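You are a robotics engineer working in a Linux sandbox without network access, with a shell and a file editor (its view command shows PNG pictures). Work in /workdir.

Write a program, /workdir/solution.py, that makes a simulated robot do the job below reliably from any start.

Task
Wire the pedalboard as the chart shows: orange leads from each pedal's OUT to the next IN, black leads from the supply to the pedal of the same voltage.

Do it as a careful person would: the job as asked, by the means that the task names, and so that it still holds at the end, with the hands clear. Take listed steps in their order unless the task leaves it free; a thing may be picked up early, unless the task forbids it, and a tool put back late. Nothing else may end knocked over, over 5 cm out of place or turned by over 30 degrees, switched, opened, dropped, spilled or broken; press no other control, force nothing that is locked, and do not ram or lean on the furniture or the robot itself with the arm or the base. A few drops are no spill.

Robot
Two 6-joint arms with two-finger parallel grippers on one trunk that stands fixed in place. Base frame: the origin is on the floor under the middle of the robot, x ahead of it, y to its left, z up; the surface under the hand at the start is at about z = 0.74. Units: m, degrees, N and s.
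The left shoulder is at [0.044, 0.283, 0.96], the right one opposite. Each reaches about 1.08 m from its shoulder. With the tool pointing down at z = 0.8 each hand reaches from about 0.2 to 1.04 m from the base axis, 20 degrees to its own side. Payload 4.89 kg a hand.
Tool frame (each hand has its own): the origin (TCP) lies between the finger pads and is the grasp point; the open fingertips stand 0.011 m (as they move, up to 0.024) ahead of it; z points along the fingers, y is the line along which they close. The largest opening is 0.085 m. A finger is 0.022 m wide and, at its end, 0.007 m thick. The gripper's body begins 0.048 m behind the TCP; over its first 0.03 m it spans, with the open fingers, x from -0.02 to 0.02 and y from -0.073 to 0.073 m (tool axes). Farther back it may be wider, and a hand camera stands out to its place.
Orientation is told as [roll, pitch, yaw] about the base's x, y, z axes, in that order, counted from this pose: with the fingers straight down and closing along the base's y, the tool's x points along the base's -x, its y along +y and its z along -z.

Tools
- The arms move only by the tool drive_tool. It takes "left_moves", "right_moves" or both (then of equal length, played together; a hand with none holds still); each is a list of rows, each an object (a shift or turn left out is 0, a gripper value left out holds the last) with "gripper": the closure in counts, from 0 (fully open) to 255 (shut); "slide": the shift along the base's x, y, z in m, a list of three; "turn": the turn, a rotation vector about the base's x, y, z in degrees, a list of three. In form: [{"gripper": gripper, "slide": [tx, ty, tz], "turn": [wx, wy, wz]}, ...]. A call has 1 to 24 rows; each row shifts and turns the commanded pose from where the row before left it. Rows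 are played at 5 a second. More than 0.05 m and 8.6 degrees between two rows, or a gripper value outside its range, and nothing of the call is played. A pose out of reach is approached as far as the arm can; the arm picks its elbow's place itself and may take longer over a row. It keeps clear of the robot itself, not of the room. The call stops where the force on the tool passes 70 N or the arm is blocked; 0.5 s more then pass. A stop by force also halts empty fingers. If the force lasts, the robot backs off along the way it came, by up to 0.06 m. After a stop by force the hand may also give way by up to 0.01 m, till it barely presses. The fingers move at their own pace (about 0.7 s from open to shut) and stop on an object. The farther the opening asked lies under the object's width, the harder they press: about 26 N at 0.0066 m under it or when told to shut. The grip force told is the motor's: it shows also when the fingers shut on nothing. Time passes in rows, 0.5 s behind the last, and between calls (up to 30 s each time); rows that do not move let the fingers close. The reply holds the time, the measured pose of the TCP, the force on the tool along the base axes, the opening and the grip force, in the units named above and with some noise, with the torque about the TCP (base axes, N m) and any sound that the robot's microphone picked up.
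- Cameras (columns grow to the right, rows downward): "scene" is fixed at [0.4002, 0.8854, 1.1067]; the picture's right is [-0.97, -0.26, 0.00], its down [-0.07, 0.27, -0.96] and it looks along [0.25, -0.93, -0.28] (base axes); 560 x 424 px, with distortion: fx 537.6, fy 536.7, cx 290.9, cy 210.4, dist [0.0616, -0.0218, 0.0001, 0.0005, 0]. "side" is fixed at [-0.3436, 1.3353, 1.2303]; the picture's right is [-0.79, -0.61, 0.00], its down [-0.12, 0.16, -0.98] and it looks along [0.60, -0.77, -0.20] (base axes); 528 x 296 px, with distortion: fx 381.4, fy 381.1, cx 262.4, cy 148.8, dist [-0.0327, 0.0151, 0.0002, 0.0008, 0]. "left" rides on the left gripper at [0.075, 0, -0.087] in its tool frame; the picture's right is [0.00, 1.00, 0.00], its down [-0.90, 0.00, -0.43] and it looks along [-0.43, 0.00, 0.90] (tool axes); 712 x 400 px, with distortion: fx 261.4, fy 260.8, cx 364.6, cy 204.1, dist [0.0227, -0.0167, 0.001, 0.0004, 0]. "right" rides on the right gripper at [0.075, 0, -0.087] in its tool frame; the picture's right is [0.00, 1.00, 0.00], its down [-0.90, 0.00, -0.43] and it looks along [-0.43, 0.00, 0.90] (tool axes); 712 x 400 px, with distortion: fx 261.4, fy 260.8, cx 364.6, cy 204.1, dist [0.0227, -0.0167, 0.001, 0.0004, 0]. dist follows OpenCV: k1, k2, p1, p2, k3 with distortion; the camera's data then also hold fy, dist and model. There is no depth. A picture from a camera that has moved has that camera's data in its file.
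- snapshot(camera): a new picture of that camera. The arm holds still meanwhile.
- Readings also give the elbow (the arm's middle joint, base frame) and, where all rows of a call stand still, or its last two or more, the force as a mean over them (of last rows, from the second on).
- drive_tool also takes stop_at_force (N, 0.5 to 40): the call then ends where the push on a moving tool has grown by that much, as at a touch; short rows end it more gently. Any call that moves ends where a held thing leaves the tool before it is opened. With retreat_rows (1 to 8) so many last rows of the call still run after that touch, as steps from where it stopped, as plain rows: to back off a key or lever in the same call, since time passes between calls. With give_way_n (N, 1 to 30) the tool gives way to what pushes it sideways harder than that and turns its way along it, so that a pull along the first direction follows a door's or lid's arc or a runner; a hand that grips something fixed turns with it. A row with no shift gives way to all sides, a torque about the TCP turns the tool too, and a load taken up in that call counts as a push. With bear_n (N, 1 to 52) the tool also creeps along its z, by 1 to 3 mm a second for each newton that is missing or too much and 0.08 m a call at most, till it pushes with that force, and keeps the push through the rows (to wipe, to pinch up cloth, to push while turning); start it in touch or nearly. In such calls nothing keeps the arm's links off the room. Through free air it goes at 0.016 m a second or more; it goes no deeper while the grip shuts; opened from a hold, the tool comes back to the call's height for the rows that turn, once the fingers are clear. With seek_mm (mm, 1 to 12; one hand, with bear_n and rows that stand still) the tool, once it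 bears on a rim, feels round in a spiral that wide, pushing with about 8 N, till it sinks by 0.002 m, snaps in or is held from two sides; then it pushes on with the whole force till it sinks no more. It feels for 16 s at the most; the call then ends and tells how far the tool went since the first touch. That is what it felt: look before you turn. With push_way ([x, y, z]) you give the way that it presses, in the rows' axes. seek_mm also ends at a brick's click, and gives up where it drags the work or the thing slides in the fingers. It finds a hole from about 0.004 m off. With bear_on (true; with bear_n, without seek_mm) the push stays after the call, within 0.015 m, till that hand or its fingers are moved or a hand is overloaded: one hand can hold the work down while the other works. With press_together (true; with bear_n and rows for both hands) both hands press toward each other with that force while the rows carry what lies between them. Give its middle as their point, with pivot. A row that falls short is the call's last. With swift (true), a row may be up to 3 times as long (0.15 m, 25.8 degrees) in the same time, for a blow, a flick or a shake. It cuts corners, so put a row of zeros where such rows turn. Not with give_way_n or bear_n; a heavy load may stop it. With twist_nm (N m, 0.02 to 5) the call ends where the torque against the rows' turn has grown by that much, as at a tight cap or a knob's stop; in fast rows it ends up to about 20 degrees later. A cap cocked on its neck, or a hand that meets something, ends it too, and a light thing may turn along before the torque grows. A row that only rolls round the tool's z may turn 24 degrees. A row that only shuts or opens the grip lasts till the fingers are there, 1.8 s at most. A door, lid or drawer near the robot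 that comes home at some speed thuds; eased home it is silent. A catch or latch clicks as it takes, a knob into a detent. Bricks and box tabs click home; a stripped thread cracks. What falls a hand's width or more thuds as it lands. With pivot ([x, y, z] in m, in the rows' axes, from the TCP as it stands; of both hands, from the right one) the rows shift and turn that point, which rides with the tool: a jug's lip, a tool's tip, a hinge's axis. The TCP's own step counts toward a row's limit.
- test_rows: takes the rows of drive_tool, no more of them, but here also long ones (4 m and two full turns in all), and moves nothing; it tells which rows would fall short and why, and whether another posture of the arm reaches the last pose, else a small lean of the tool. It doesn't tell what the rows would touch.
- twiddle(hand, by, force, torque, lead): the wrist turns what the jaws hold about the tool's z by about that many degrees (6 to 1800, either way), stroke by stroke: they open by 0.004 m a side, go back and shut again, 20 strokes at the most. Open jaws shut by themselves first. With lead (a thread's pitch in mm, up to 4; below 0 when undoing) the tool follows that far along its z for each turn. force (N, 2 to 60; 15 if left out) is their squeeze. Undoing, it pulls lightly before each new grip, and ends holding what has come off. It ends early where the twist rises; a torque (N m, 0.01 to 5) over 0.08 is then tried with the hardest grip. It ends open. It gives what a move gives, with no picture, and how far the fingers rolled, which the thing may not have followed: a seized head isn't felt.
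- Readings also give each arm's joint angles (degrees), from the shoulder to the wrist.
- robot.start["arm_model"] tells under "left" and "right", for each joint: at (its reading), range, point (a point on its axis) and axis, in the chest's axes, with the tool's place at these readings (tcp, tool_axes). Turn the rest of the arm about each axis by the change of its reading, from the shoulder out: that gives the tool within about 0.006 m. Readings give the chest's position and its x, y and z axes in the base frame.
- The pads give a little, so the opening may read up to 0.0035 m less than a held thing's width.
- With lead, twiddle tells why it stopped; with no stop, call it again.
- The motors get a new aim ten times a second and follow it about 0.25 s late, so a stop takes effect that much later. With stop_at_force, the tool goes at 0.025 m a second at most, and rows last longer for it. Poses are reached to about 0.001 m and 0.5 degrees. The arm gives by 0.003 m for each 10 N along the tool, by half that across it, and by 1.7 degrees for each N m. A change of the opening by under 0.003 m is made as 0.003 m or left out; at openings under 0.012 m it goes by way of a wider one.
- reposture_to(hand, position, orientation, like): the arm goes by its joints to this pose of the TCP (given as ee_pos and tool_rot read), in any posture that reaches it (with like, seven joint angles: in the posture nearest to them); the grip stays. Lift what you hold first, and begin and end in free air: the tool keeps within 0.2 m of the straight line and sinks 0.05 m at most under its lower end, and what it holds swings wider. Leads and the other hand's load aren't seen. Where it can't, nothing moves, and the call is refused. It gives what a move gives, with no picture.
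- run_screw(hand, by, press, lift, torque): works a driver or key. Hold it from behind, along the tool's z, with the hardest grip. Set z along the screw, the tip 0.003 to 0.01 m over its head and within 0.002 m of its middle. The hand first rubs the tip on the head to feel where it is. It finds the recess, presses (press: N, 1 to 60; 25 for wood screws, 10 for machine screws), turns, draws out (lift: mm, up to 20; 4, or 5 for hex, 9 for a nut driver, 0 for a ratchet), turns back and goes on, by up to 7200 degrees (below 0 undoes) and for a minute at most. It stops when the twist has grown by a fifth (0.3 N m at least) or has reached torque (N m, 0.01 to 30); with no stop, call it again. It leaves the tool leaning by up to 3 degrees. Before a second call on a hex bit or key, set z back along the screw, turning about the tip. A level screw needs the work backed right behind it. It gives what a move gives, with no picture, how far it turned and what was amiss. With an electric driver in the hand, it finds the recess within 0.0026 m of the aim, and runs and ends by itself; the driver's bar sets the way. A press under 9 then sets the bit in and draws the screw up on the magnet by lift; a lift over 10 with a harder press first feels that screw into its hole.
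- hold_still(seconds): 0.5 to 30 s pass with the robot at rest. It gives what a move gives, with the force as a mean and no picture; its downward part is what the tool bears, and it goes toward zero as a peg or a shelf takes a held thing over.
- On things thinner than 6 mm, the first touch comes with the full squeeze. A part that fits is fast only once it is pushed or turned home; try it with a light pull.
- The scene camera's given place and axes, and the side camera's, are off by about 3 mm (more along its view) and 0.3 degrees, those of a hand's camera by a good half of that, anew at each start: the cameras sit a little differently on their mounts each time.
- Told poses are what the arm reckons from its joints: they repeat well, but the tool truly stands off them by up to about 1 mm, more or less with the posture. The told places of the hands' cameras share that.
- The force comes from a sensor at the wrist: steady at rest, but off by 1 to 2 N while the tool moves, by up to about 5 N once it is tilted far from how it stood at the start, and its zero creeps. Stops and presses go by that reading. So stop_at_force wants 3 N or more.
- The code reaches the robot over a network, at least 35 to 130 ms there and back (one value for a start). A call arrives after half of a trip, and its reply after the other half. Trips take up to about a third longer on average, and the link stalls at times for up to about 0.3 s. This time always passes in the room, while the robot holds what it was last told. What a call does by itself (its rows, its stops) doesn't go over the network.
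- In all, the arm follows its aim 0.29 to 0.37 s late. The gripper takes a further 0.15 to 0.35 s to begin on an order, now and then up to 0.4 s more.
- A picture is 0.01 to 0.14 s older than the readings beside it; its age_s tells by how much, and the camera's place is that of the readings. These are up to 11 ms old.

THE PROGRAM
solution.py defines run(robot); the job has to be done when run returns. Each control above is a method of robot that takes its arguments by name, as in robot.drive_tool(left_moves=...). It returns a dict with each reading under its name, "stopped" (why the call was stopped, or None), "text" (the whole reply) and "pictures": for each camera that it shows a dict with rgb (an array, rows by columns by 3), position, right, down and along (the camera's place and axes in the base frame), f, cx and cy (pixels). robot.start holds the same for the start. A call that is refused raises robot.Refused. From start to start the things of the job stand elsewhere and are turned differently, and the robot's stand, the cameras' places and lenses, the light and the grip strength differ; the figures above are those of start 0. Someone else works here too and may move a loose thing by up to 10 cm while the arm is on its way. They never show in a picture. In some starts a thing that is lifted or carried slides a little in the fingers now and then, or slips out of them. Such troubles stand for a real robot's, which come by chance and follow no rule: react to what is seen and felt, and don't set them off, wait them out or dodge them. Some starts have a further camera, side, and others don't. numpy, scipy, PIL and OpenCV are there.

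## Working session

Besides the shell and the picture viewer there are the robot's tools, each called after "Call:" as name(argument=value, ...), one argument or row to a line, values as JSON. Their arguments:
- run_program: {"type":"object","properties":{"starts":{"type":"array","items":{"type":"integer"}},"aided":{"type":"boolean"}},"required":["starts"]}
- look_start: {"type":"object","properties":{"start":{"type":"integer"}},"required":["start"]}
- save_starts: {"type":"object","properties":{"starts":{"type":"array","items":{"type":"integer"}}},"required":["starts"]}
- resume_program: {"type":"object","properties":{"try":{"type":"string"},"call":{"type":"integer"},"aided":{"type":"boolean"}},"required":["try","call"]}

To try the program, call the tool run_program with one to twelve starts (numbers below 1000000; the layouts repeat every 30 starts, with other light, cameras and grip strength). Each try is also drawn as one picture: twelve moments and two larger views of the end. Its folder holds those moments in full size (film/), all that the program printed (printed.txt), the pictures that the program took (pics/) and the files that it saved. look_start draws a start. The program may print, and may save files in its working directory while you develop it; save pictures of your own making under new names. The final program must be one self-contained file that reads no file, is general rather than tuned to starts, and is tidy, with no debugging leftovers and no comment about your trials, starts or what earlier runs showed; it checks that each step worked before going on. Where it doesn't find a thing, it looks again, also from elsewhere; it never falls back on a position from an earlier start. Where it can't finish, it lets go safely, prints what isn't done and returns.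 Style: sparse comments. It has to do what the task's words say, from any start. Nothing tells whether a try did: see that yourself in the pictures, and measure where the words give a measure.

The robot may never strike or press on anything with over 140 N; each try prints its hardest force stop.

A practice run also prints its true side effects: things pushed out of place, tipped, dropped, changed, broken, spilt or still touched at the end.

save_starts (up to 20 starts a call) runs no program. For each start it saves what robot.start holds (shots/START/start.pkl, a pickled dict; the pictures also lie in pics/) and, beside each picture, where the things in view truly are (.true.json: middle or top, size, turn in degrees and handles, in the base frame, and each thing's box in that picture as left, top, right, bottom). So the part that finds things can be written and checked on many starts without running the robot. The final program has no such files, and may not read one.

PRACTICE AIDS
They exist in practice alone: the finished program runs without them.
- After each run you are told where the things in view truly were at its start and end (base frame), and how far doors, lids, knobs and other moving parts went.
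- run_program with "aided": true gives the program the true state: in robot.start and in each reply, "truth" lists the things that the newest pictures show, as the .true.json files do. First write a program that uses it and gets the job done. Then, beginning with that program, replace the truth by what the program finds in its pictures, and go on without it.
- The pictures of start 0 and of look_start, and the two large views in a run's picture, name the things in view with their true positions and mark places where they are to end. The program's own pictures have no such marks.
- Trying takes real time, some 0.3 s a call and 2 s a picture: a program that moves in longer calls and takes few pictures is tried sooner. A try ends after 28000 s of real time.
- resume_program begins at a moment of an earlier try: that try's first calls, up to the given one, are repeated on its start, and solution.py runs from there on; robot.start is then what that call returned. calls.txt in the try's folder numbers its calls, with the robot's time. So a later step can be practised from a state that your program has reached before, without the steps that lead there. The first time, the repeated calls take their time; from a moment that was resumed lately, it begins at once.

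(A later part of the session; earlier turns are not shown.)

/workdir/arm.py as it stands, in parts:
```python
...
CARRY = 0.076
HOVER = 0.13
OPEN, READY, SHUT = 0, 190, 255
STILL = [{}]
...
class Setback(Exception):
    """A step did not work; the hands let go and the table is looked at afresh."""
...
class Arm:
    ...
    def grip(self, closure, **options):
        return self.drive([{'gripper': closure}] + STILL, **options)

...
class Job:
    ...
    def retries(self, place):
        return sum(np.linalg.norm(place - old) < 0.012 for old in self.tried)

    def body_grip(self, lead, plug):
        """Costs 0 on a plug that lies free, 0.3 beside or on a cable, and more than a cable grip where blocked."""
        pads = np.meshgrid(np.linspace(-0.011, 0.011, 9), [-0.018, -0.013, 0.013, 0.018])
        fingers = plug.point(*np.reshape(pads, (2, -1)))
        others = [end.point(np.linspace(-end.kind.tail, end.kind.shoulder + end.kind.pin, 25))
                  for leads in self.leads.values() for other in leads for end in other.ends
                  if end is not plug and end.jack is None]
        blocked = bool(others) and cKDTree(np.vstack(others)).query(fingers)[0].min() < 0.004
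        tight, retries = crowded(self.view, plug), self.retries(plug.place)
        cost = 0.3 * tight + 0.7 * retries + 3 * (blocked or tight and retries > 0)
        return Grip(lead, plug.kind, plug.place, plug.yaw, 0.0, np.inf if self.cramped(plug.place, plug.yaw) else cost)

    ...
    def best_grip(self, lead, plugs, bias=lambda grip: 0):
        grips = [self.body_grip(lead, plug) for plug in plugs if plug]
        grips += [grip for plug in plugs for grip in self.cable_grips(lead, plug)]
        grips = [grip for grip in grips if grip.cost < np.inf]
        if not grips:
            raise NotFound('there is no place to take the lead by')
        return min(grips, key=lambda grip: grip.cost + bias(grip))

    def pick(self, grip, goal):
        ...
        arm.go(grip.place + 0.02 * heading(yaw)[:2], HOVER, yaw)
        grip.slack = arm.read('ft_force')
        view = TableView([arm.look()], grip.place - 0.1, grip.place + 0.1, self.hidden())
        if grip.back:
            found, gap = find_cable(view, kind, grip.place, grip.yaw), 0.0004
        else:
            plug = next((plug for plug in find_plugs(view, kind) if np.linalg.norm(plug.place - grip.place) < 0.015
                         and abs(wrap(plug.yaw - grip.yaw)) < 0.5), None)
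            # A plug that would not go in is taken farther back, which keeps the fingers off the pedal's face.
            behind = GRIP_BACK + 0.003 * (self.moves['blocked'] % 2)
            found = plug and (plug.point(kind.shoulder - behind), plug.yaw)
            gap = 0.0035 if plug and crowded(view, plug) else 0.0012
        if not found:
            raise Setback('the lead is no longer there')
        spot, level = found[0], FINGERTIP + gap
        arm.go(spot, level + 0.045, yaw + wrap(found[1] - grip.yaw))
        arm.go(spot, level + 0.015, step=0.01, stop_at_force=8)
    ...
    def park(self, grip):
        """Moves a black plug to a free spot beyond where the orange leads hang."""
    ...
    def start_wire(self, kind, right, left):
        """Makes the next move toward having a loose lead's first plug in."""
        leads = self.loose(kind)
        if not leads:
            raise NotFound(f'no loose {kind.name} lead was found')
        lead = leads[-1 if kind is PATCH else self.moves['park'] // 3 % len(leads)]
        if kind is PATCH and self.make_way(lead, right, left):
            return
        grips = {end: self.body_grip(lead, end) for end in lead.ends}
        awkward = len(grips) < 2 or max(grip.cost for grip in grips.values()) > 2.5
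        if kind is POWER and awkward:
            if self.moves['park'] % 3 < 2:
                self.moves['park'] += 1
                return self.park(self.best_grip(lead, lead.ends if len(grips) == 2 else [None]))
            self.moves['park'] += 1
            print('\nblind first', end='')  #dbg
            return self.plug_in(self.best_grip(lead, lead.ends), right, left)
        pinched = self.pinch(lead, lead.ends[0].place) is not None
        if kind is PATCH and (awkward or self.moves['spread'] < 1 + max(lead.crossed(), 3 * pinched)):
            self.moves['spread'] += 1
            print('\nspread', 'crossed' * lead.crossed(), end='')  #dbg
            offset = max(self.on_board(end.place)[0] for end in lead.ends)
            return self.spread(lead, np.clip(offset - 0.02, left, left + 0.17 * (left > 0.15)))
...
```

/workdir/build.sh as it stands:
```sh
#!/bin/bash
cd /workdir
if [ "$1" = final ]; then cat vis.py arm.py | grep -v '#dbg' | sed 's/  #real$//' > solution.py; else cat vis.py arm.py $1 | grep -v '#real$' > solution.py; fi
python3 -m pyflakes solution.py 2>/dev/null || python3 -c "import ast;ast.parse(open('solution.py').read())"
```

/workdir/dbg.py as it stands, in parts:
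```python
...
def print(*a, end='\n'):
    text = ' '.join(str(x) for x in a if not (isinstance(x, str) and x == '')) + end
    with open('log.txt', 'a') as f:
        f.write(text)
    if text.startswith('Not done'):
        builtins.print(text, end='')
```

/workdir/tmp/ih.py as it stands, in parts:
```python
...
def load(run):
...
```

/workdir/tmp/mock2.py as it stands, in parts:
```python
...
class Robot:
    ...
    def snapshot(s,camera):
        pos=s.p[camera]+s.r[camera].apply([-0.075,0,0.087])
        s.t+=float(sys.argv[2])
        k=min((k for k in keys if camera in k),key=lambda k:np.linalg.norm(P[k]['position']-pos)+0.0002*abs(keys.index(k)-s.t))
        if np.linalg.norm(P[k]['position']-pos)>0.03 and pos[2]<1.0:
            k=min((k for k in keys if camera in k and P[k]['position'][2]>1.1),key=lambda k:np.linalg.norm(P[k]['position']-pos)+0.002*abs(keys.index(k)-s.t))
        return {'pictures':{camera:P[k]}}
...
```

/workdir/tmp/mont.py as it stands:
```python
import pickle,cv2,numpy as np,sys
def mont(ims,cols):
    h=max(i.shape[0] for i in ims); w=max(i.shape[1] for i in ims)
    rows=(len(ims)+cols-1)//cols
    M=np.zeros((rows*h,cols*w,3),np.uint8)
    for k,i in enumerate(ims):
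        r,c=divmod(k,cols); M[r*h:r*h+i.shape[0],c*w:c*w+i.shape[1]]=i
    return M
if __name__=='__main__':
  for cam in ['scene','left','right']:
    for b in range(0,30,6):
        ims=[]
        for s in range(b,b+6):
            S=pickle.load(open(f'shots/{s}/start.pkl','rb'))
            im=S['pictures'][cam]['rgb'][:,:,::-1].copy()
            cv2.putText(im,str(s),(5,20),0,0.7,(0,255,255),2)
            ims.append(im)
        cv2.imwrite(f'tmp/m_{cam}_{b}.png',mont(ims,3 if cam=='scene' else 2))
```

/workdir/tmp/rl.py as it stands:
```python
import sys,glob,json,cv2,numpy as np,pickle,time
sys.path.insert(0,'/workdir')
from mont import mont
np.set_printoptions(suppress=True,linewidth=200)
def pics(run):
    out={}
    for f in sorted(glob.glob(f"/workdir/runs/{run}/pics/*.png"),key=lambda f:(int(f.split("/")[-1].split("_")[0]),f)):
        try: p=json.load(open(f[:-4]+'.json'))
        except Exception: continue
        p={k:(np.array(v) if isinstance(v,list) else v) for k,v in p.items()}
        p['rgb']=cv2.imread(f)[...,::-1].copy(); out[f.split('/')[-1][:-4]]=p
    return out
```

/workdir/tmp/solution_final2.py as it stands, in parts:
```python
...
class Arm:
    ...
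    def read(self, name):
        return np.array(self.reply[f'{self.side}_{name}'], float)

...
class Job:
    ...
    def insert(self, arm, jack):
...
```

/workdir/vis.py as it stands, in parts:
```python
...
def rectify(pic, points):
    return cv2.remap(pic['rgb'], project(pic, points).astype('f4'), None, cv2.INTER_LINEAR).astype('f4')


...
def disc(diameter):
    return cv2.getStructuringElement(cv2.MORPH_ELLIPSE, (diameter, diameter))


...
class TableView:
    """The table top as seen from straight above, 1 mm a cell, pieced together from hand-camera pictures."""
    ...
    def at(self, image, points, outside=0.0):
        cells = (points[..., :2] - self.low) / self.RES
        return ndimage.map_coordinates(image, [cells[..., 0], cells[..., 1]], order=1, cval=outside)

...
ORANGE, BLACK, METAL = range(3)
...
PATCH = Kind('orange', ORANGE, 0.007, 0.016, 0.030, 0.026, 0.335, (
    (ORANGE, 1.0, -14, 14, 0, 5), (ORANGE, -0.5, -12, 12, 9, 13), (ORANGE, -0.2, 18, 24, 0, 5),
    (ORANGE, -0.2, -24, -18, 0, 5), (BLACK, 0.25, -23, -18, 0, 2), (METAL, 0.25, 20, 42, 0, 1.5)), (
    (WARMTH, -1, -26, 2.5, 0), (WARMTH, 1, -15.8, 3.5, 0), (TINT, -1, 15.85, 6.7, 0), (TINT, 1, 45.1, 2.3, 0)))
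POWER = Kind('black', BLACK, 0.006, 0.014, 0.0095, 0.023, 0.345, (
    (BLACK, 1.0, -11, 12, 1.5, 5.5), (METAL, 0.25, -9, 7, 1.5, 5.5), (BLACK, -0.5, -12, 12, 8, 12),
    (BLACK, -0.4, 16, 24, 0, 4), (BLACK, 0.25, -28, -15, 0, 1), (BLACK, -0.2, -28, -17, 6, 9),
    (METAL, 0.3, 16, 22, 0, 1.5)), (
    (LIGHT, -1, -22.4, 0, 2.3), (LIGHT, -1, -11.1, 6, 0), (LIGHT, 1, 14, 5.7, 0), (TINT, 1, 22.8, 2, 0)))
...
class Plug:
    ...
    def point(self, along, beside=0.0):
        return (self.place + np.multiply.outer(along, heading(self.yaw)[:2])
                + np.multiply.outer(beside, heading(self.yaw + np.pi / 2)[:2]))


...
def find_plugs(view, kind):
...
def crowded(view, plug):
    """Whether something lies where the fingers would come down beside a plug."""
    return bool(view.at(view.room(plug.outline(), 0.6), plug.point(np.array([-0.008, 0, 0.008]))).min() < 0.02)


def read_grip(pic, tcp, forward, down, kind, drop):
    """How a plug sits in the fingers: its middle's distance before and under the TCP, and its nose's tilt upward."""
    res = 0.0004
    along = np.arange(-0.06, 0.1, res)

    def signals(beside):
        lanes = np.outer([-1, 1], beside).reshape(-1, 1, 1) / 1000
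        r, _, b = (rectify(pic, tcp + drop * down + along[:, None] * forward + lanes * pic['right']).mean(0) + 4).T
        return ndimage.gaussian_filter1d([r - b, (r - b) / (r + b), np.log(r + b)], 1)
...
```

```bash
cd /workdir && python3 - <<'EOF'
import cv2,numpy as np
ims=[cv2.imread(f'runs/042_start1137/pics/{k}.png') for k in ('201_left','445_right')]
ims=[cv2.resize((255*(im[60:330,220:510]/255)**0.7).astype('u1'),None,fx=3,fy=3,interpolation=cv2.INTER_CUBIC) for im in ims]
cv2.imwrite('tmp/a.png',np.hstack(ims))
EOF
cat > solution.py <<'EOF'
def run(robot):
    print(robot.start['stopped']); print(robot.start['text'])
    robot.snapshot(camera='left'); robot.snapshot(camera='scene')
EOF
```

```text
(no output)
```

View /workdir/tmp/a.png

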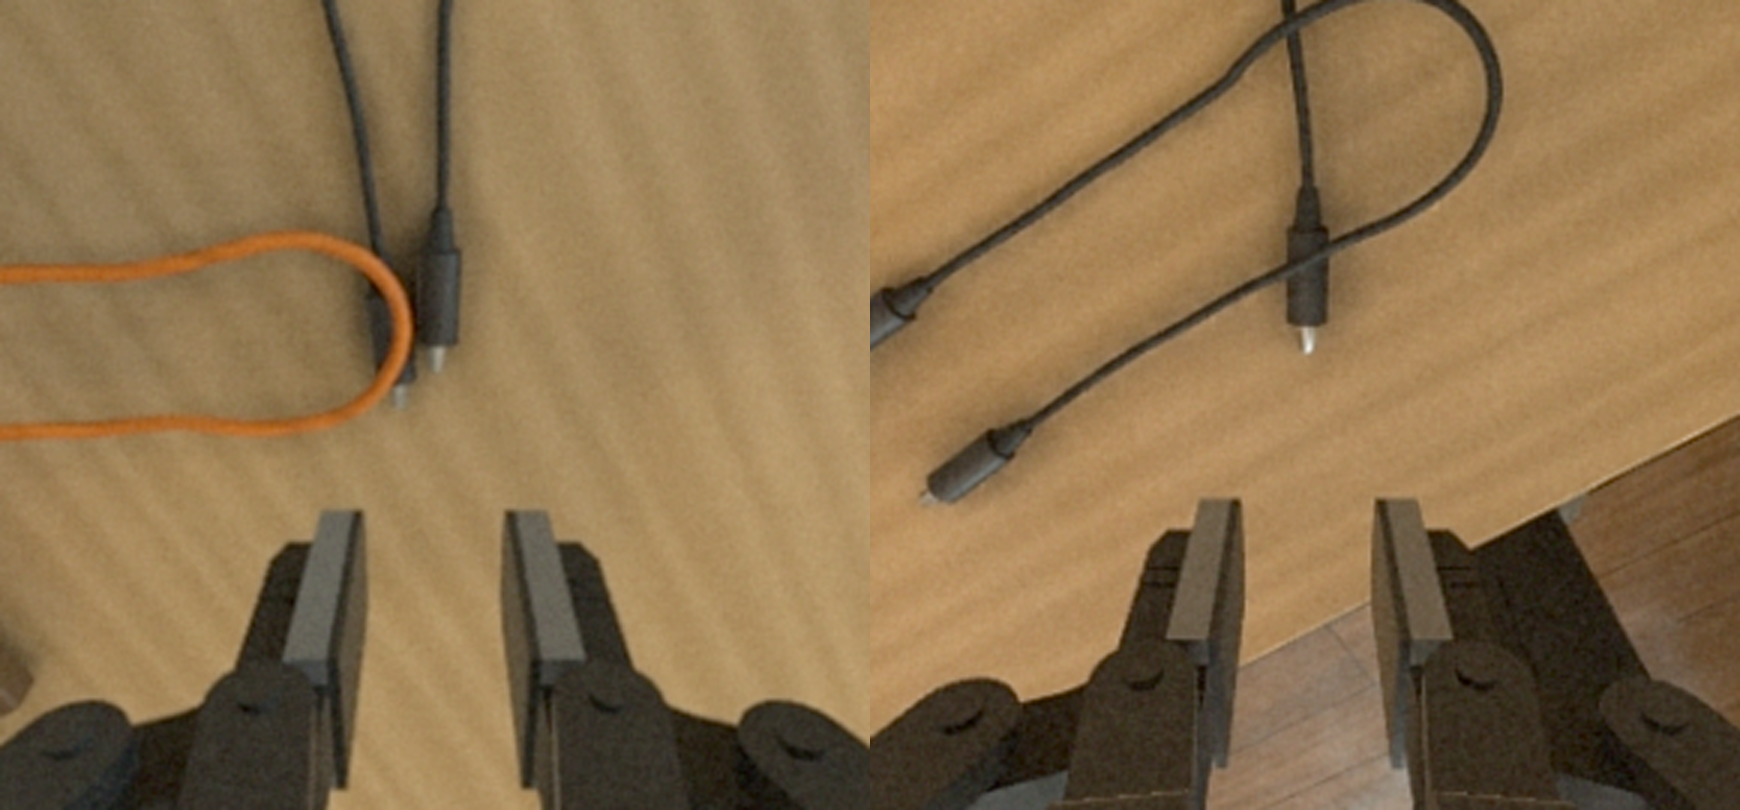

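Call:
resume_program(
  try="042_start1137",
  call=172,
)

```text
start 1137: the program ran to its end; ended at 327 s after 2 calls; force stops 0; side effects: patch lead1 is still touched; picture: runs/043_start1137/film.png
truly, at the start (base frame, m): patch lead middle [0.731, 0.283, 0.743]; patch plug middle [0.704, 0.388, 0.747], turned 28.0 degrees; patch plug middle [0.744, 0.403, 0.747], turned 32.0 degrees; patch lead middle [0.677, -0.03, 0.743]; patch plug middle [0.659, 0.087, 0.747], turned 7.0 degrees; patch plug middle [0.701, 0.086, 0.747], turned 129.0 degrees; patch lead middle [0.645, -0.241, 0.743]; patch plug middle [0.646, -0.122, 0.747], turned 1.0 degrees; patch plug middle [0.688, -0.13, 0.747], turned 165.0 degrees; power lead middle [0.498, 0.22, 0.743]; power plug middle [0.464, 0.324, 0.746], turned 33.0 degrees; power plug middle [0.506, 0.329, 0.746], turned 13.0 degrees; power lead middle [0.583, -0.058, 0.743]; power plug middle [0.55, 0.045, 0.746], turned 33.0 degrees; power plug middle [0.591, 0.05, 0.746], turned 13.0 degrees; power lead middle [0.452, -0.166, 0.743]
truly, at the end (base frame, m): patch lead middle [0.632, 0.182, 0.764]; patch plug middle [0.743, 0.173, 0.776], turned -70.0 degrees; patch plug middle [0.742, 0.129, 0.776], turned -90.0 degrees; patch lead middle [0.677, -0.03, 0.743]; patch plug middle [0.659, 0.087, 0.747], turned 7.0 degrees; patch plug middle [0.701, 0.086, 0.747], turned 129.0 degrees; patch lead middle [0.645, -0.241, 0.743]; patch plug middle [0.646, -0.122, 0.747], turned 1.0 degrees; patch plug middle [0.688, -0.13, 0.747], turned 165.0 degrees; power lead middle [0.52, 0.121, 0.743]; power plug middle [0.553, 0.216, 0.746], turned -31.0 degrees; power plug middle [0.576, 0.219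, 0.746], turned -25.0 degrees; power lead middle [0.443, -0.052, 0.745]; power plug middle [0.414, 0.053, 0.746], turned 13.0 degrees; power plug middle [0.457, 0.055, 0.746], turned -3.0 degrees; power lead middle [0.437, -0.163, 0.743]
None
clock: 326.6
left_ee_pos: [0.5554, 0.2087, 0.7765]
left_tool_rot: [-0.2, 0.0, 58.8]
left_ft_force: [2.9, -1.2, 0.4]
left_mean force: [1.95, -0.83, 0.51]
left_wrist_torque: [-0.04, 0.05, -0.02]
left_grip_width: 0.0011
left_grasp_force: 27.7
left_joint angles: [8.6, 27.2, 0.0, 117.5, 144.9, 89.9, 67.4]
left_elbow: [0.2512, 0.384, 1.338]
right_ee_pos: [0.36, -0.4996, 1.0602]
right_tool_rot: [0.1, 0.0, 0.0]
right_ft_force: [-0.3, -0.4, 1.3]
right_mean force: [-0.31, -0.43, 1.37]
right_wrist_torque: [0.07, -0.04, -0.02]
right_grip_width: 0.0217
right_grasp_force: 0.0
right_joint angles: [-40.4, -29.8, 0.0, 123.7, 93.8, 90.0, -40.4]
right_elbow: [-0.096, -0.2779, 1.329]
left joints allow a turn about the tool's z of: [240.0, -100.0]
chest position: [0.0001, 0.0001, 0.9599]
chest axes: [[1.0, 0.0, 0.0], [0.0, 1.0, 0.0], [0.0, 0.0, 1.0]]
```

Call:
resume_program(
  try="042_start1137",
  call=400,
)

```text
start 1137: the program ran to its end; ended at 764 s after 2 calls; force stops 1, the hardest at 70 N; side effects: power lead2 is still touched; picture: runs/044_start1137/film.png
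truly, at the start (base frame, m): patch lead middle [0.731, 0.283, 0.743]; patch plug middle [0.704, 0.388, 0.747], turned 28.0 degrees; patch plug middle [0.744, 0.403, 0.747], turned 32.0 degrees; patch lead middle [0.677, -0.03, 0.743]; patch plug middle [0.659, 0.087, 0.747], turned 7.0 degrees; patch plug middle [0.701, 0.086, 0.747], turned 129.0 degrees; patch lead middle [0.645, -0.241, 0.743]; patch plug middle [0.646, -0.122, 0.747], turned 1.0 degrees; patch plug middle [0.688, -0.13, 0.747], turned 165.0 degrees; power lead middle [0.498, 0.22, 0.743]; power plug middle [0.464, 0.324, 0.746], turned 33.0 degrees; power plug middle [0.506, 0.329, 0.746], turned 13.0 degrees; power lead middle [0.583, -0.058, 0.743]; power plug middle [0.55, 0.045, 0.746], turned 33.0 degrees; power plug middle [0.591, 0.05, 0.746], turned 13.0 degrees; power lead middle [0.452, -0.166, 0.743]
truly, at the end (base frame, m): patch lead middle [0.633, 0.181, 0.763]; patch plug middle [0.743, 0.173, 0.776], turned -80.0 degrees; patch plug middle [0.742, 0.129, 0.776], turned -89.0 degrees; patch lead middle [0.629, -0.006, 0.759]; patch plug middle [0.741, 0.067, 0.776], turned -90.0 degrees; patch plug middle [0.738, -0.083, 0.776], turned 86.0 degrees; patch lead middle [0.621, -0.178, 0.759]; patch plug middle [0.737, -0.145, 0.776], turned -88.0 degrees; patch plug middle [0.735, -0.214, 0.776], turned 88.0 degrees; power lead middle [0.477, 0.13, 0.745]; power plug middle [0.419, 0.239, 0.746], turned -7.0 degrees; power plug middle [0.578, 0.217, 0.746], turned 153.0 degrees; power lead middle [0.443, -0.058, 0.746]; power plug middle [0.414, 0.043, 0.746], turned -1.0 degrees; power plug middle [0.461, 0.045, 0.746], turned 2.0 degrees; power lead middle [0.57, -0.122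, 0.762]
stopped in row 2 (right hand): the force on the tool passed its limit at 70 N (the readings are from after the stop); the commanded pose is now the measured one
clock: 764.2
left_ee_pos: [0.3596, 0.4997, 1.061]
left_tool_rot: [0.1, 0.0, -0.1]
left_ft_force: [0.5, 0.5, -0.2]
left_mean force: [0.69, -0.24, -0.69]
left_wrist_torque: [-0.08, 0.08, 0.0]
left_grip_width: 0.0217
left_grasp_force: 0.2
left_joint angles: [-40.4, -29.8, 0.0, 123.6, 93.9, 90.0, -40.5]
left_elbow: [-0.0958, 0.278, 1.329]
right_ee_pos: [0.4136, -0.0663, 0.7794]
right_tool_rot: [-0.3, 0.1, 147.7]
right_ft_force: [-0.4, -0.4, 0.9]
right_mean force: [-2.08, -1.79, 8.5]
right_wrist_torque: [0.06, -0.09, -0.01]
right_grip_width: 0.0027
right_grasp_force: 6.0
right_joint angles: [29.4, 23.3, 0.0, 123.9, 147.5, 89.9, -118.3]
right_elbow: [0.203, -0.3309, 1.3499]
right joints allow a turn about the tool's z of: [290.0, -50.0]
chest position: [-0.0001, 0.0002, 0.9599]
chest axes: [[1.0, 0.0, 0.0003], [0.0, 1.0, -0.0001], [-0.0003, 0.0001, 1.0]]
heard: thud
stops so far: 1, the hardest at 70 N
stopped in row 2 (right hand): the force on the tool passed its limit at 70 N (the readings are from after the stop); the commanded pose is now the measured one
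```

```bash
cd /workdir && ./build.sh final && cat > tmp/tight.py <<'EOF'
import sys,re
sys.path.insert(0,'/workdir/tmp'); sys.path.insert(0,'/workdir')
from rl import *
from vis import *
rows=[]
for d in sorted(glob.glob('/workdir/runs/03[4-7]*')+glob.glob('/workdir/runs/04[01]*')):
    try: log=open(d+'/log.txt').read().split('\n')
    except Exception: continue
    picks=[l for l in log if re.search(r' [lr]@|no longer there',l)]
    fs=sorted([f for f in glob.glob(d+'/pics/*.json') if 'true' not in f and not f.split('/')[-1].startswith('000')],key=lambda f:int(f.split('/')[-1].split('_')[0]))
    hs=[f for f in fs if abs(json.load(open(f))['position'][2]-0.827-0.13)<0.005]
    if len(hs)!=len(picks): print('skip',d,len(hs),len(picks)); continue
    for l,f in zip(picks,hs):
        if 'cable0' in l or 'no longer' in l: continue
        p=json.load(open(f)); p={k:(np.array(v) if isinstance(v,list) else v) for k,v in p.items()}
        p['rgb']=cv2.imread(f[:-5]+'.png')[...,::-1].copy()
        fwd=p['along']*[1,1,0]; fwd/=np.linalg.norm(fwd)
        c=(p['position']+0.055*fwd)[:2]
        view=TableView([p],c-0.1,c+0.1)
        plugs=[q for k in (PATCH,POWER) for q in find_plugs(view,k) if np.linalg.norm(q.place-c)<0.015]
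        if not plugs: continue
        plug=max(plugs,key=lambda q:q.score)
        a,b=np.meshgrid(np.arange(0.045,-0.045,-0.0005),np.arange(0.035,-0.035,-0.0005),indexing='ij')
        pts=plug.point(a,b)
        im=rectify(p,np.dstack([pts,0*a+0.746]))
        maps=np.array([view.at(m,pts) for m in view.maps])
        rows.append(dict(run=d.split('/')[-1],line=l,kind=plug.kind.name,tight=crowded(view,plug),im=im.astype('u1'),maps=maps.astype('f2') if crowded(view,plug) else None,f=f))
pickle.dump([r for r in rows if r['tight'] or 'SETBACK the fingers' in r['line'] or 'slipped' in r['line']],open('/workdir/tmp/tight.pkl','wb'))
for t in (False,True):
    rs=[r for r in rows if r['tight']==t]
    print(t,len(rs),{k:sum(k in r['line'] for r in rs) for k in ('could not close','missed','slipped','askew','BLOCKED','caught')})
EOF
timeout 575 python3 tmp/tight.py
```

```text
skip /workdir/runs/034_start91 35 36
skip /workdir/runs/037_start931 23 25
skip /workdir/runs/040_start1018 23 22
skip /workdir/runs/040_start1021 18 17
False 1108 {'could not close': 0, 'missed': 2, 'slipped': 0, 'askew': 1, 'BLOCKED': 4, 'caught': 0}
True 121 {'could not close': 5, 'missed': 7, 'slipped': 2, 'askew': 2, 'BLOCKED': 3, 'caught': 0}
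```

```bash
cd /workdir && cat > tmp/tight2.py <<'EOF'
import sys,re
sys.path.insert(0,'/workdir/tmp')
from rl import *
R=[r for r in pickle.load(open('/workdir/tmp/tight.pkl','rb')) if r['tight']]
def tag(r):
    t=[k for k in ('could not close','missed','slipped','askew','BLOCKED') if k in r['line']]
    z=re.search(r' z(\d+)',r['line']); w=re.search(r' w([0-9.]+)',r['line'])
    return (t[0].split()[-1] if t else ''),(('z'+z[1]) if z else '')+((' w'+w[1]) if w else '')
R.sort(key=lambda r:(tag(r)[0]=='',tag(r)[1]=='',tag(r)))
ims=[]
for i,r in enumerate(R):
    im=(255*(r['im']/255)**0.7).astype('u1')[20:160,15:125,::-1].copy()
    cv2.putText(im,f'{i} {tag(r)[0]}',(2,11),0,0.4,(0,0,255) if tag(r)[0] else (255,255,255),1); cv2.putText(im,tag(r)[1],(2,135),0,0.4,(0,255,255),1)
    ims.append(im)
cv2.imwrite('/workdir/tmp/a.png',mont(ims,17))
pickle.dump(R,open('/workdir/tmp/tight_sorted.pkl','wb'))
for i,r in enumerate(R[:19]): print(i,r['run'],re.sub(' +',' ',r['line'])[:110])
EOF
python3 tmp/tight2.py
```

```text
0 035_start82 first -0.106 [-17. 33.] r@-20,19,57 c0.3 z9 w8.4 grip -9.4,5.6,17.2 SETBACK the plug sits askew in the fingers
1 034_start58 first -0.106 [-17. 28.] r@-22,27,-90 c0.3 w2.3 SETBACK the fingers missed the plug
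2 034_start82 blind first l@12,30,-143 c0.3 w2.9 SETBACK the fingers missed the plug
3 034_start57 park l@23,19,50 c0.3 z7 w0.0 SETBACK the fingers missed the plug
4 034_start57 park l@23,21,57 c0.3 z8 w0.0 SETBACK the fingers missed the plug
5 034_start58 park r@-17,27,100 c0.3 z8 w0.0 SETBACK the fingers missed the plug
6 034_start82 first 0.031 [13. 26.] l@15,20,8 c0.3 z8 w0.0 SETBACK the fingers missed the plug
7 034_start82 first 0.031 [14. 29.] l@16,21,8 c0.3 z8 w0.0 SETBACK the fingers missed the plug
8 040_start1013 first -0.106 [-11. 33.] r@-10,29,105 c0.3 z2 SETBACK the plug slipped out of the fingers SETBACK the plug slip
9 037_start669 spread r@9,9,90 c0.3 z5 w11.5 SETBACK the plug slipped out of the fingers
10 034_start82 second 0.212 l@8,11,112 c0.3 grip 3.0,1.4,-5.4 hole [[-0.0, -0.8]] BLOCKED 3:2 3:8 4:15 4:23 F [-23. 1. 5.] at
11 035_start121 first 0.137 [33. 11.] l@32,27,-78 c0.3 grip -1.5,1.6,-5.4 hole [[-0.8, -1.2]] BLOCKED 2:2 2:4 2:8 3:9 F [-9. 4
12 040_start1019 second -0.206 r@-22,25,-89 c0.3 grip 4.0,0.6,-2.3 hole [[-0.0, -1.2]] BLOCKED 13:-2 15:7 19:7 19:14 22:13 25:1
13 037_start637 second 0.106 l@12,33,114 c0.3 grip -4.5,-0.2,0.0 SETBACK the plug sits askew in the fingers -> [ 4. 27.]
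14 034_start97 spread l@ c0.3 [-0.4 -1.4 8. ] 0.0 SETBACK the fingers could not close
15 034_start99 spread r@ c0.3 [ 1. -0.9 2.7] 0.0 SETBACK the fingers could not close
16 035_start83 park r@ c0.3 [-0.2 0.1 -0.5] 0.0 SETBACK the fingers could not close
17 041_start1051 first -0.106 [-13. 32.] r@ c0.3 [ 0.9 -0.4 4.7] 0.012 SETBACK the fingers could not close
18 041_start1059 spread r@ c0.3 [-1.1 -1.8 14.3] 0.0029 SETBACK the fingers could not close
```

View /workdir/tmp/a.png

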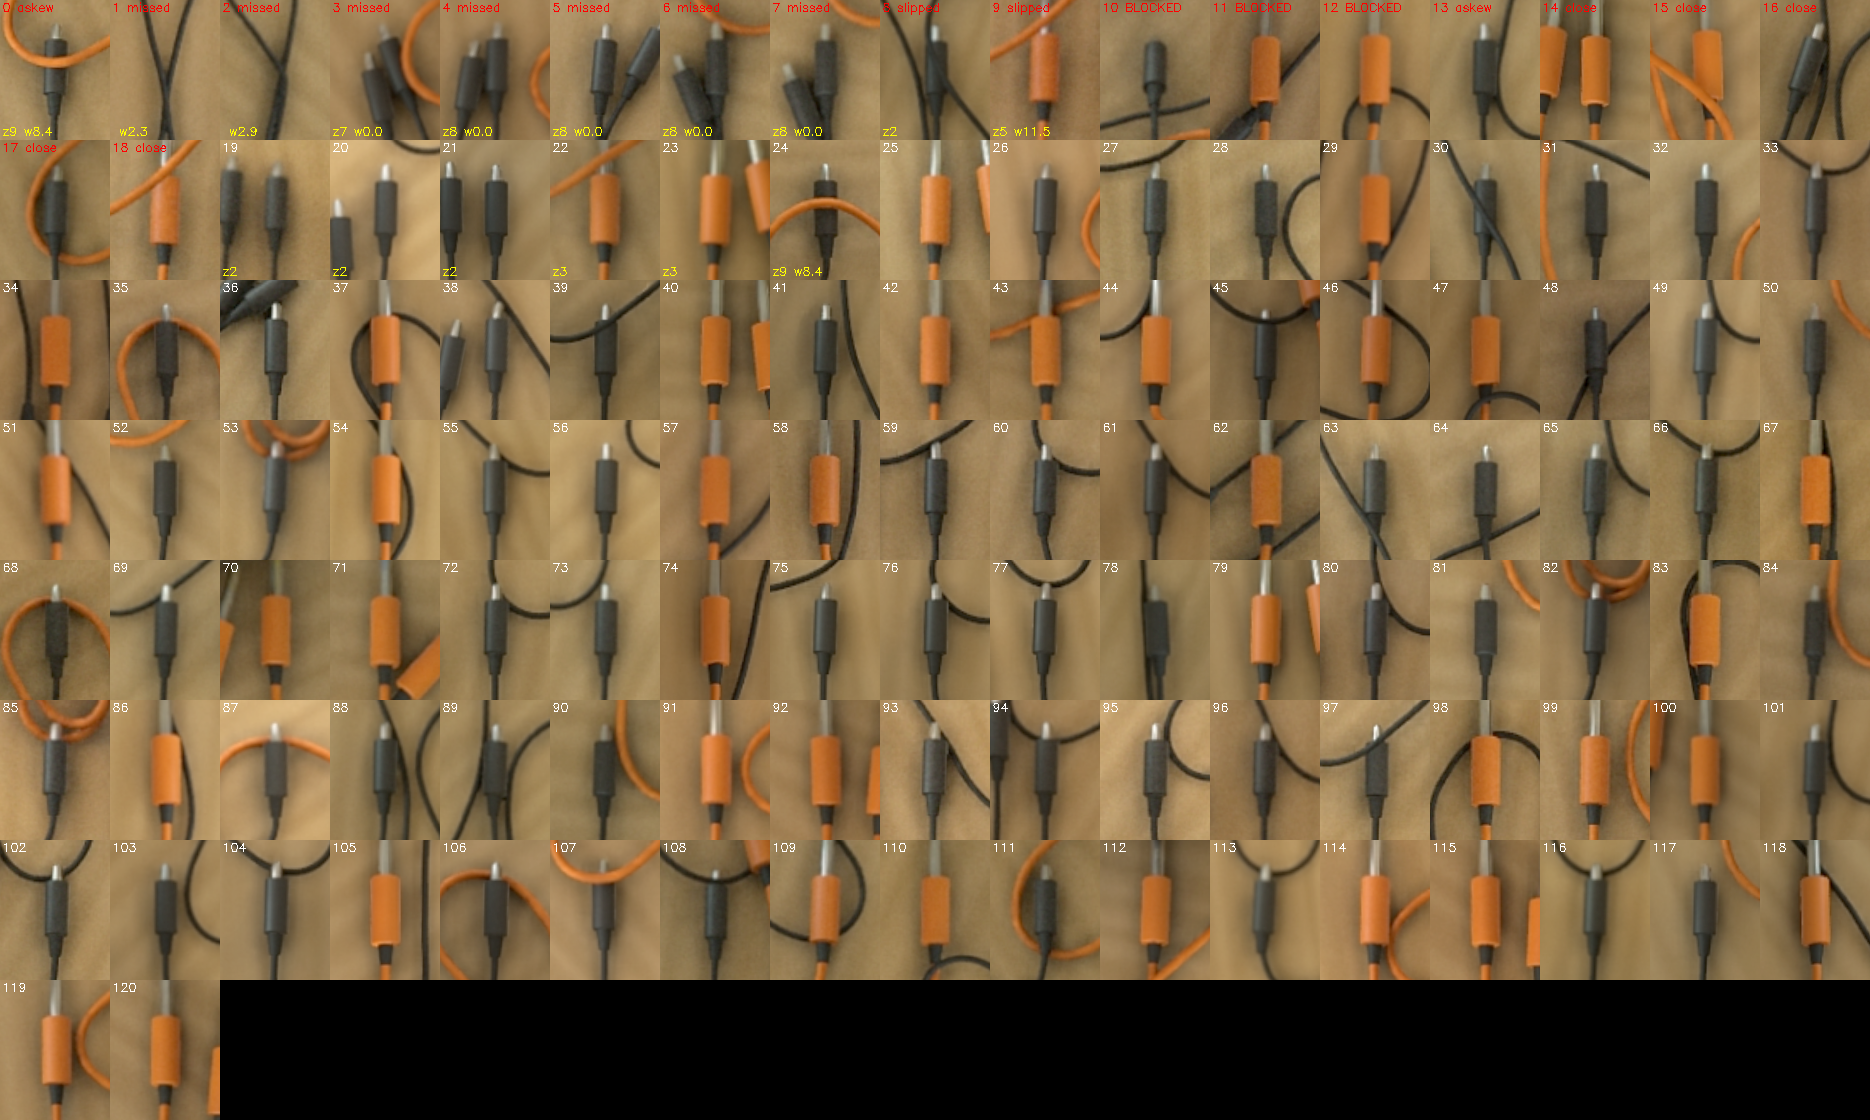

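```bash
cd /workdir && cat > tmp/tight3.py <<'EOF'
import sys,re
sys.path.insert(0,'/workdir/tmp')
from rl import *
R=pickle.load(open('/workdir/tmp/tight_sorted.pkl','rb'))
a,b=np.meshgrid(np.arange(0.045,-0.045,-0.0005),np.arange(0.035,-0.035,-0.0005),indexing='ij')
for lo,hi,b0,b1,th in ((-13,9,11,18,.55),(-13,9,11,16,.55),(-13,9,10,18,.55),(-13,11,11,18,.55),(-11,7,11,18,.55),(-13,9,11,18,.45),(-13,9,11,18,.7)):
    z=(a>=lo/1e3)&(a<=hi/1e3)&(abs(b)>=b0/1e3)&(abs(b)<=b1/1e3)
    hit=[cv2.blur(r['maps'].astype('f4').max(0),(5,5))[z].max()>th for r in R]
    print(lo,hi,b0,b1,th,'bad missed',[i for i in range(19) if not hit[i]],'good flagged',sum(hit[19:]),[i for i in range(19,len(R)) if hit[i]] if (lo,hi,b0,b1,th)==(-13,9,11,18,.55) else '')
EOF
python3 tmp/tight3.py
```

```text
-13 9 11 18 0.55 bad missed [1, 2, 9, 10, 13] good flagged 68 [19, 20, 21, 23, 24, 25, 28, 29, 34, 35, 37, 38, 39, 40, 41, 42, 43, 44, 46, 48, 49, 51, 54, 55, 58, 60, 61, 62, 63, 65, 67, 68, 69, 70, 71, 72, 74, 76, 79, 80, 83, 84, 86, 87, 88, 89, 90, 91, 92, 93, 95, 96, 97, 98, 99, 100, 101, 103, 105, 106, 109, 111, 112, 114, 115, 118, 119, 120]
-13 9 11 16 0.55 bad missed [1, 2, 9, 10, 13] good flagged 63 
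-13 9 10 18 0.55 bad missed [1, 2, 9, 10, 13] good flagged 68 
-13 11 11 18 0.55 bad missed [1, 2, 10, 13] good flagged 69 
-11 7 11 18 0.55 bad missed [1, 2, 9, 10, 13] good flagged 62 
-13 9 11 18 0.45 bad missed [1, 2, 9, 10, 13] good flagged 69 
-13 9 11 18 0.7 bad missed [1, 2, 9, 10, 13] good flagged 65 
```

```bash
cd /workdir && cat > tmp/tight4.py <<'EOF'
import sys,re
sys.path.insert(0,'/workdir/tmp')
from rl import *
R=pickle.load(open('/workdir/tmp/tight_sorted.pkl','rb'))
ims=[]
for i in (42,99,100,112,115,120,25,19,14,18,17,9):
    r=R[i]; m=(np.clip(r['maps'].astype('f4'),0,1).transpose(1,2,0)*255).astype('u1')[...,::-1].copy()
    im=r['im'][...,::-1].copy()
    for x in (im,m):
        for s in (-1,1): cv2.rectangle(x,(70+s*22,90-18),(70+s*36,90+26),(255,255,255),1)
    cv2.putText(im,str(i),(2,12),0,0.5,(0,255,255),1)
    ims.append(np.vstack([im,m]))
cv2.imwrite('/workdir/tmp/a.png',np.hstack(ims))
EOF
python3 tmp/tight4.py
```

```text
(no output)
```

View /workdir/tmp/a.png

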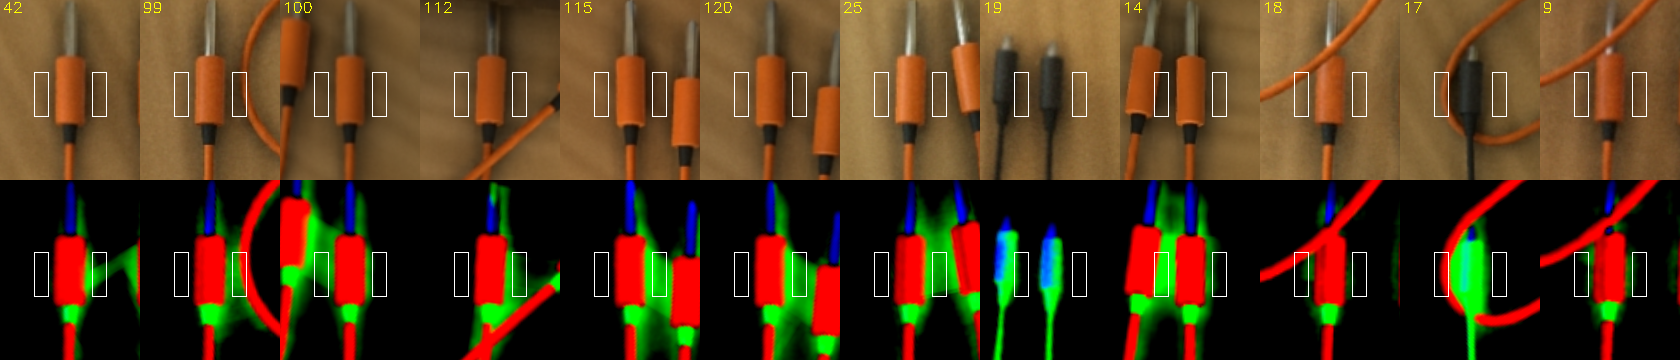

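```bash
cd /workdir && cat > tmp/tight5.py <<'EOF'
import sys,re
sys.path.insert(0,'/workdir/tmp')
from rl import *
from vis import *
R=pickle.load(open('/workdir/tmp/tight_sorted.pkl','rb'))
fs=[r['f'] for r in R]+['/workdir/runs/042_start1137/pics/201_left.json','/workdir/runs/042_start1137/pics/445_right.json']
V=[]
for f in fs:
    p=json.load(open(f)); p={k:(np.array(v) if isinstance(v,list) else v) for k,v in p.items()}
    p['rgb']=cv2.imread(f[:-5]+'.png')[...,::-1].copy()
    fwd=p['along']*[1,1,0]; fwd/=np.linalg.norm(fwd)
    c=(p['position']+0.055*fwd)[:2]
    view=TableView([p],c-0.1,c+0.1)
    plug=max([q for k in (PATCH,POWER) for q in find_plugs(view,k) if np.linalg.norm(q.place-c)<0.015],key=lambda q:q.score)
    V.append((view,plug))
pickle.dump(V,open('/workdir/tmp/tightV.pkl','wb'))
EOF
python3 tmp/tight5.py; cat > tmp/tight6.py <<'EOF'
import sys
sys.path.insert(0,'/workdir/tmp')
from rl import *
from vis import *
V=pickle.load(open('/workdir/tmp/tightV.pkl','rb'))
bad=list(range(19))+[24,121,122]
def sides(view,plug,b0,b1,lo=-0.013,hi=0.010):
    busy=view.maps.max(0)*(1-view.wood)
    along,beside=np.meshgrid(np.arange(lo,hi,0.001),np.arange(b0,b1,0.001))
    return [(view.at(busy,plug.point(along,s*beside))>0.5).sum() for s in (-1,1)]
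for b0,b1 in ((0.011,0.018),(0.010,0.016),(0.009,0.014)):
    S=np.array([sides(v,p,b0,b1) for v,p in V])
    for name,hit in (('either',S.max(1)>3),('either8',S.max(1)>8),('both',S.min(1)>2)):
        print(b0,b1,name,'bad hit',[i for i in bad if hit[i]],'good flagged',[i for i in range(len(V)) if hit[i] and i not in bad])
EOF
python3 tmp/tight6.py
```

```text
0.011 0.018 either bad hit [0, 3, 4, 5, 6, 7, 11, 14, 15, 16, 17, 18, 24, 121] good flagged [21, 28, 35, 37, 38, 39, 48, 58, 63, 68, 84, 90, 91, 93, 97, 99, 106, 109, 111, 114, 119]
0.011 0.018 either8 bad hit [0, 3, 4, 5, 6, 7, 11, 14, 15, 16, 17, 18, 24, 121] good flagged [21, 28, 35, 37, 38, 63, 68, 84, 90, 91, 97, 99, 106, 111, 114, 119]
0.011 0.018 both bad hit [0, 16, 24] good flagged [35, 68]
0.01 0.016 either bad hit [0, 3, 4, 5, 6, 7, 11, 15, 16, 17, 18, 24, 121, 122] good flagged [28, 35, 37, 39, 48, 58, 63, 68, 84, 90, 91, 93, 97, 99, 106, 111, 114, 119]
0.01 0.016 either8 bad hit [0, 3, 4, 5, 6, 7, 11, 15, 16, 17, 18, 24, 121] good flagged [28, 35, 37, 48, 63, 68, 84, 90, 91, 97, 106, 111, 114, 119]
0.01 0.016 both bad hit [0, 3, 16, 24] good flagged [35, 68]
0.009 0.014 either bad hit [0, 3, 4, 5, 6, 7, 11, 15, 16, 17, 18, 24, 121, 122] good flagged [28, 35, 37, 39, 48, 63, 68, 83, 84, 86, 90, 91, 93, 97, 106, 111, 114, 119]
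0.009 0.014 either8 bad hit [0, 3, 4, 5, 6, 7, 11, 15, 16, 17, 18, 24, 121] good flagged [28, 35, 48, 63, 68, 84, 90, 91, 97, 106, 111, 114, 119]
0.009 0.014 both bad hit [0, 3, 24] good flagged [35]
```

```bash
cd /workdir && cat > tmp/tight6.py <<'EOF'
import sys
sys.path.insert(0,'/workdir/tmp')
from rl import *
from vis import *
V=pickle.load(open('/workdir/tmp/tightV.pkl','rb'))
bad=list(range(19))+[24,121,122]
def sides(view,plug,b0,b1,mode,lo=-0.013,hi=0.010):
    if mode=='hat': busy=np.maximum(view.maps.max(0)*(1-view.wood),cv2.morphologyEx(view.maps[BLACK],cv2.MORPH_TOPHAT,disc(7)))>0.5
    else: busy=view.maps.max(0)>mode
    along,beside=np.meshgrid(np.arange(lo,hi,0.001),np.arange(b0,b1,0.001))
    return [(view.at(busy.astype('f4'),plug.point(along,s*beside))>0.5).sum() for s in (-1,1)]
for mode in ('hat',0.8,0.9):
  for b0,b1 in ((0.010,0.017),):
    S=np.array([sides(v,p,b0,b1,mode) for v,p in V]); print(S[122],S[[0,15,24,14,17,18]].tolist())
    for name,hit in (('either',S.max(1)>3),('either10',S.max(1)>10),('both',S.min(1)>2)):
        print(mode,name,'bad hit',[i for i in bad if hit[i]],'good flagged',[i for i in range(len(V)) if hit[i] and i not in bad])
EOF
python3 tmp/tight6.py
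```

```text
[28 27] [[31, 26], [0, 53], [33, 36], [0, 25], [0, 77], [0, 26]]
hat either bad hit [0, 3, 4, 5, 6, 7, 8, 11, 12, 14, 15, 16, 17, 18, 24, 121, 122] good flagged [21, 28, 29, 35, 37, 38, 39, 41, 43, 44, 48, 49, 51, 54, 55, 58, 60, 61, 62, 63, 65, 67, 68, 69, 72, 74, 76, 80, 83, 84, 86, 88, 89, 90, 91, 93, 95, 96, 97, 98, 99, 101, 103, 106, 109, 111, 114, 118, 119]
hat either10 bad hit [0, 3, 4, 5, 6, 7, 8, 11, 12, 14, 15, 16, 17, 18, 24, 121, 122] good flagged [21, 28, 29, 35, 38, 39, 41, 43, 48, 49, 51, 54, 58, 61, 62, 63, 65, 67, 68, 72, 74, 76, 80, 83, 84, 86, 88, 90, 91, 93, 95, 96, 97, 99, 101, 103, 106, 109, 111, 114, 118, 119]
hat both bad hit [0, 3, 4, 16, 24, 122] good flagged [35, 38, 43, 51, 68, 109, 118]
[19 21] [[34, 29], [0, 51], [34, 37], [0, 162], [0, 83], [0, 26]]
0.8 either bad hit [0, 3, 4, 5, 6, 7, 8, 11, 12, 14, 15, 16, 17, 18, 24, 121, 122] good flagged [21, 23, 25, 28, 29, 34, 35, 37, 38, 39, 40, 41, 42, 44, 48, 49, 51, 54, 55, 58, 60, 61, 62, 63, 65, 67, 68, 69, 71, 72, 74, 76, 79, 80, 83, 84, 86, 88, 89, 90, 91, 92, 93, 95, 96, 97, 98, 99, 101, 103, 106, 109, 111, 112, 114, 115, 118, 119, 120]
0.8 either10 bad hit [0, 3, 4, 5, 6, 7, 8, 11, 12, 14, 15, 16, 17, 18, 24, 121, 122] good flagged [21, 23, 25, 28, 29, 34, 35, 37, 38, 39, 40, 41, 42, 48, 49, 51, 54, 58, 60, 61, 62, 63, 65, 67, 68, 71, 72, 74, 76, 79, 80, 83, 84, 86, 88, 89, 90, 91, 92, 93, 95, 96, 97, 98, 99, 101, 103, 106, 109, 111, 114, 115, 118, 119, 120]
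0.8 both bad hit [0, 3, 8, 16, 24, 122] good flagged [35, 38, 68, 89, 109, 118]
[17 17] [[30, 23], [0, 47], [29, 31], [0, 145], [0, 65], [0, 24]]
0.9 either bad hit [0, 3, 4, 5, 6, 7, 8, 11, 12, 14, 15, 16, 17, 18, 24, 121, 122] good flagged [21, 23, 28, 29, 34, 35, 37, 38, 39, 40, 41, 42, 44, 48, 49, 51, 54, 55, 58, 60, 61, 62, 63, 65, 67, 68, 69, 71, 72, 74, 76, 79, 80, 83, 84, 86, 88, 89, 90, 91, 92, 93, 95, 96, 97, 98, 99, 101, 103, 106, 109, 111, 114, 115, 118, 119, 120]
0.9 either10 bad hit [0, 3, 4, 5, 6, 7, 8, 11, 12, 14, 15, 16, 17, 18, 24, 121, 122] good flagged [23, 28, 29, 34, 35, 37, 38, 39, 40, 41, 48, 49, 51, 54, 58, 60, 61, 62, 63, 65, 67, 68, 71, 72, 74, 76, 79, 80, 83, 84, 86, 88, 89, 90, 91, 92, 93, 95, 96, 97, 98, 99, 101, 103, 106, 109, 111, 114, 115, 118, 119, 120]
0.9 both bad hit [0, 3, 8, 16, 24, 122] good flagged [35, 38, 68, 89, 109]
```

```bash
cd /workdir && python3 - <<'EOF'
s=open('vis.py').read()
old='''def read_grip(pic, tcp'''
new='''def obstructed(view, plug):
    """Whether one fingertip closing on a plug would meet something thick, or both a cable that crosses it."""
    along, beside = np.meshgrid(np.linspace(-0.013, 0.01, 24), np.linspace(0.0105, 0.0175, 8))
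    tips = np.array([plug.point(along, side * beside) for side in (-1, 1)])
    busy = view.at(view.maps.max(0), tips) > 0.8
    return (busy & (view.at(view.wood, tips) < 0.5)).sum() > 10 or busy.sum((1, 2)).min() > 2


def read_grip(pic, tcp'''
assert s.count(old)==1
open('vis.py','w').write(s.replace(old,new))
s=open('arm.py').read()
old='''            # A plug that would not go in is taken farther back'''
new='''            if plug and grip.cost < AWKWARD and obstructed(view, plug):
                raise Setback('something lies where the fingers would close')
            # A plug that would not go in is taken farther back'''
assert s.count(old)==1; s=s.replace(old,new)
old='''        awkward = len(grips) < 2 or max(grip.cost for grip in grips.values()) > 2.5
'''
new='''        awkward = len(grips) < 2 or max(grip.cost for grip in grips.values()) > AWKWARD
'''
assert s.count(old)==1; s=s.replace(old,new)
old='''                return self.park(self.best_grip(lead, lead.ends if len(grips) == 2 else [None]))
'''
new='''                covered = [end for end in grips if grips[end].cost > AWKWARD and self.retries(end.place)]
                return self.park(self.best_grip(lead, covered or (lead.ends if len(grips) == 2 else [None])))
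'''
assert s.count(old)==1; s=s.replace(old,new)
old='''HOVER = 0.13
'''
s=s.replace(old,old+'AWKWARD = 2.5\n')
old='''"""Costs 0 on a plug that lies free, 0.3 beside or on a cable, and more than a cable grip where blocked."""'''
assert old in s
s=s.replace(old,'''"""Costs 0 on a plug that lies free, 0.3 beside or on a cable, and more than AWKWARD where it is blocked."""''')
open('arm.py','w').write(s)
EOF
cat > tmp/tight7.py <<'EOF'
import sys
sys.path.insert(0,'/workdir/tmp')
from rl import *
from vis import *
V=pickle.load(open('/workdir/tmp/tightV.pkl','rb'))
bad=list(range(19))+[24,121,122]
hit=[obstructed(v,p) for v,p in V]
print('bad hit',[i for i in bad if hit[i]],'good flagged',[i for i in range(len(V)) if hit[i] and i not in bad])
EOF
python3 tmp/tight7.py; sed -n '/def make_way/,/def start_wire/p' arm.py | head -14
```

```text
bad hit [0, 3, 4, 5, 6, 7, 11, 14, 15, 16, 17, 18, 24, 121, 122] good flagged [21, 28, 35, 38, 63, 68, 84, 89, 90, 91, 99, 106, 109, 111, 114, 119]
    def make_way(self, lead, right, left):
        """Moves another lead out from where this orange one will hang; tells whether there was one."""
        near = [(other, [end]) for other in self.loose(POWER) for end in other.ends
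                if self.on_board(end.place)[1] < 0.245]
        if near and self.moves['park'] < 10:
            self.moves['park'] += 1
            grips = itertools.starmap(self.best_grip, near)
            self.park(min(grips, key=lambda grip: grip.cost // 1 - self.on_board(grip.place)[1]))
            return True
        for other in self.loose(PATCH):
            offset, front = self.on_board(np.array([end.place for end in other.ends]))
            if other is not lead and np.any((offset > right - 0.028) & (offset < left + 0.028) & (front < 0.22)):
                if self.moves['shift'] < 2:
                    self.moves['shift'] += 1
```

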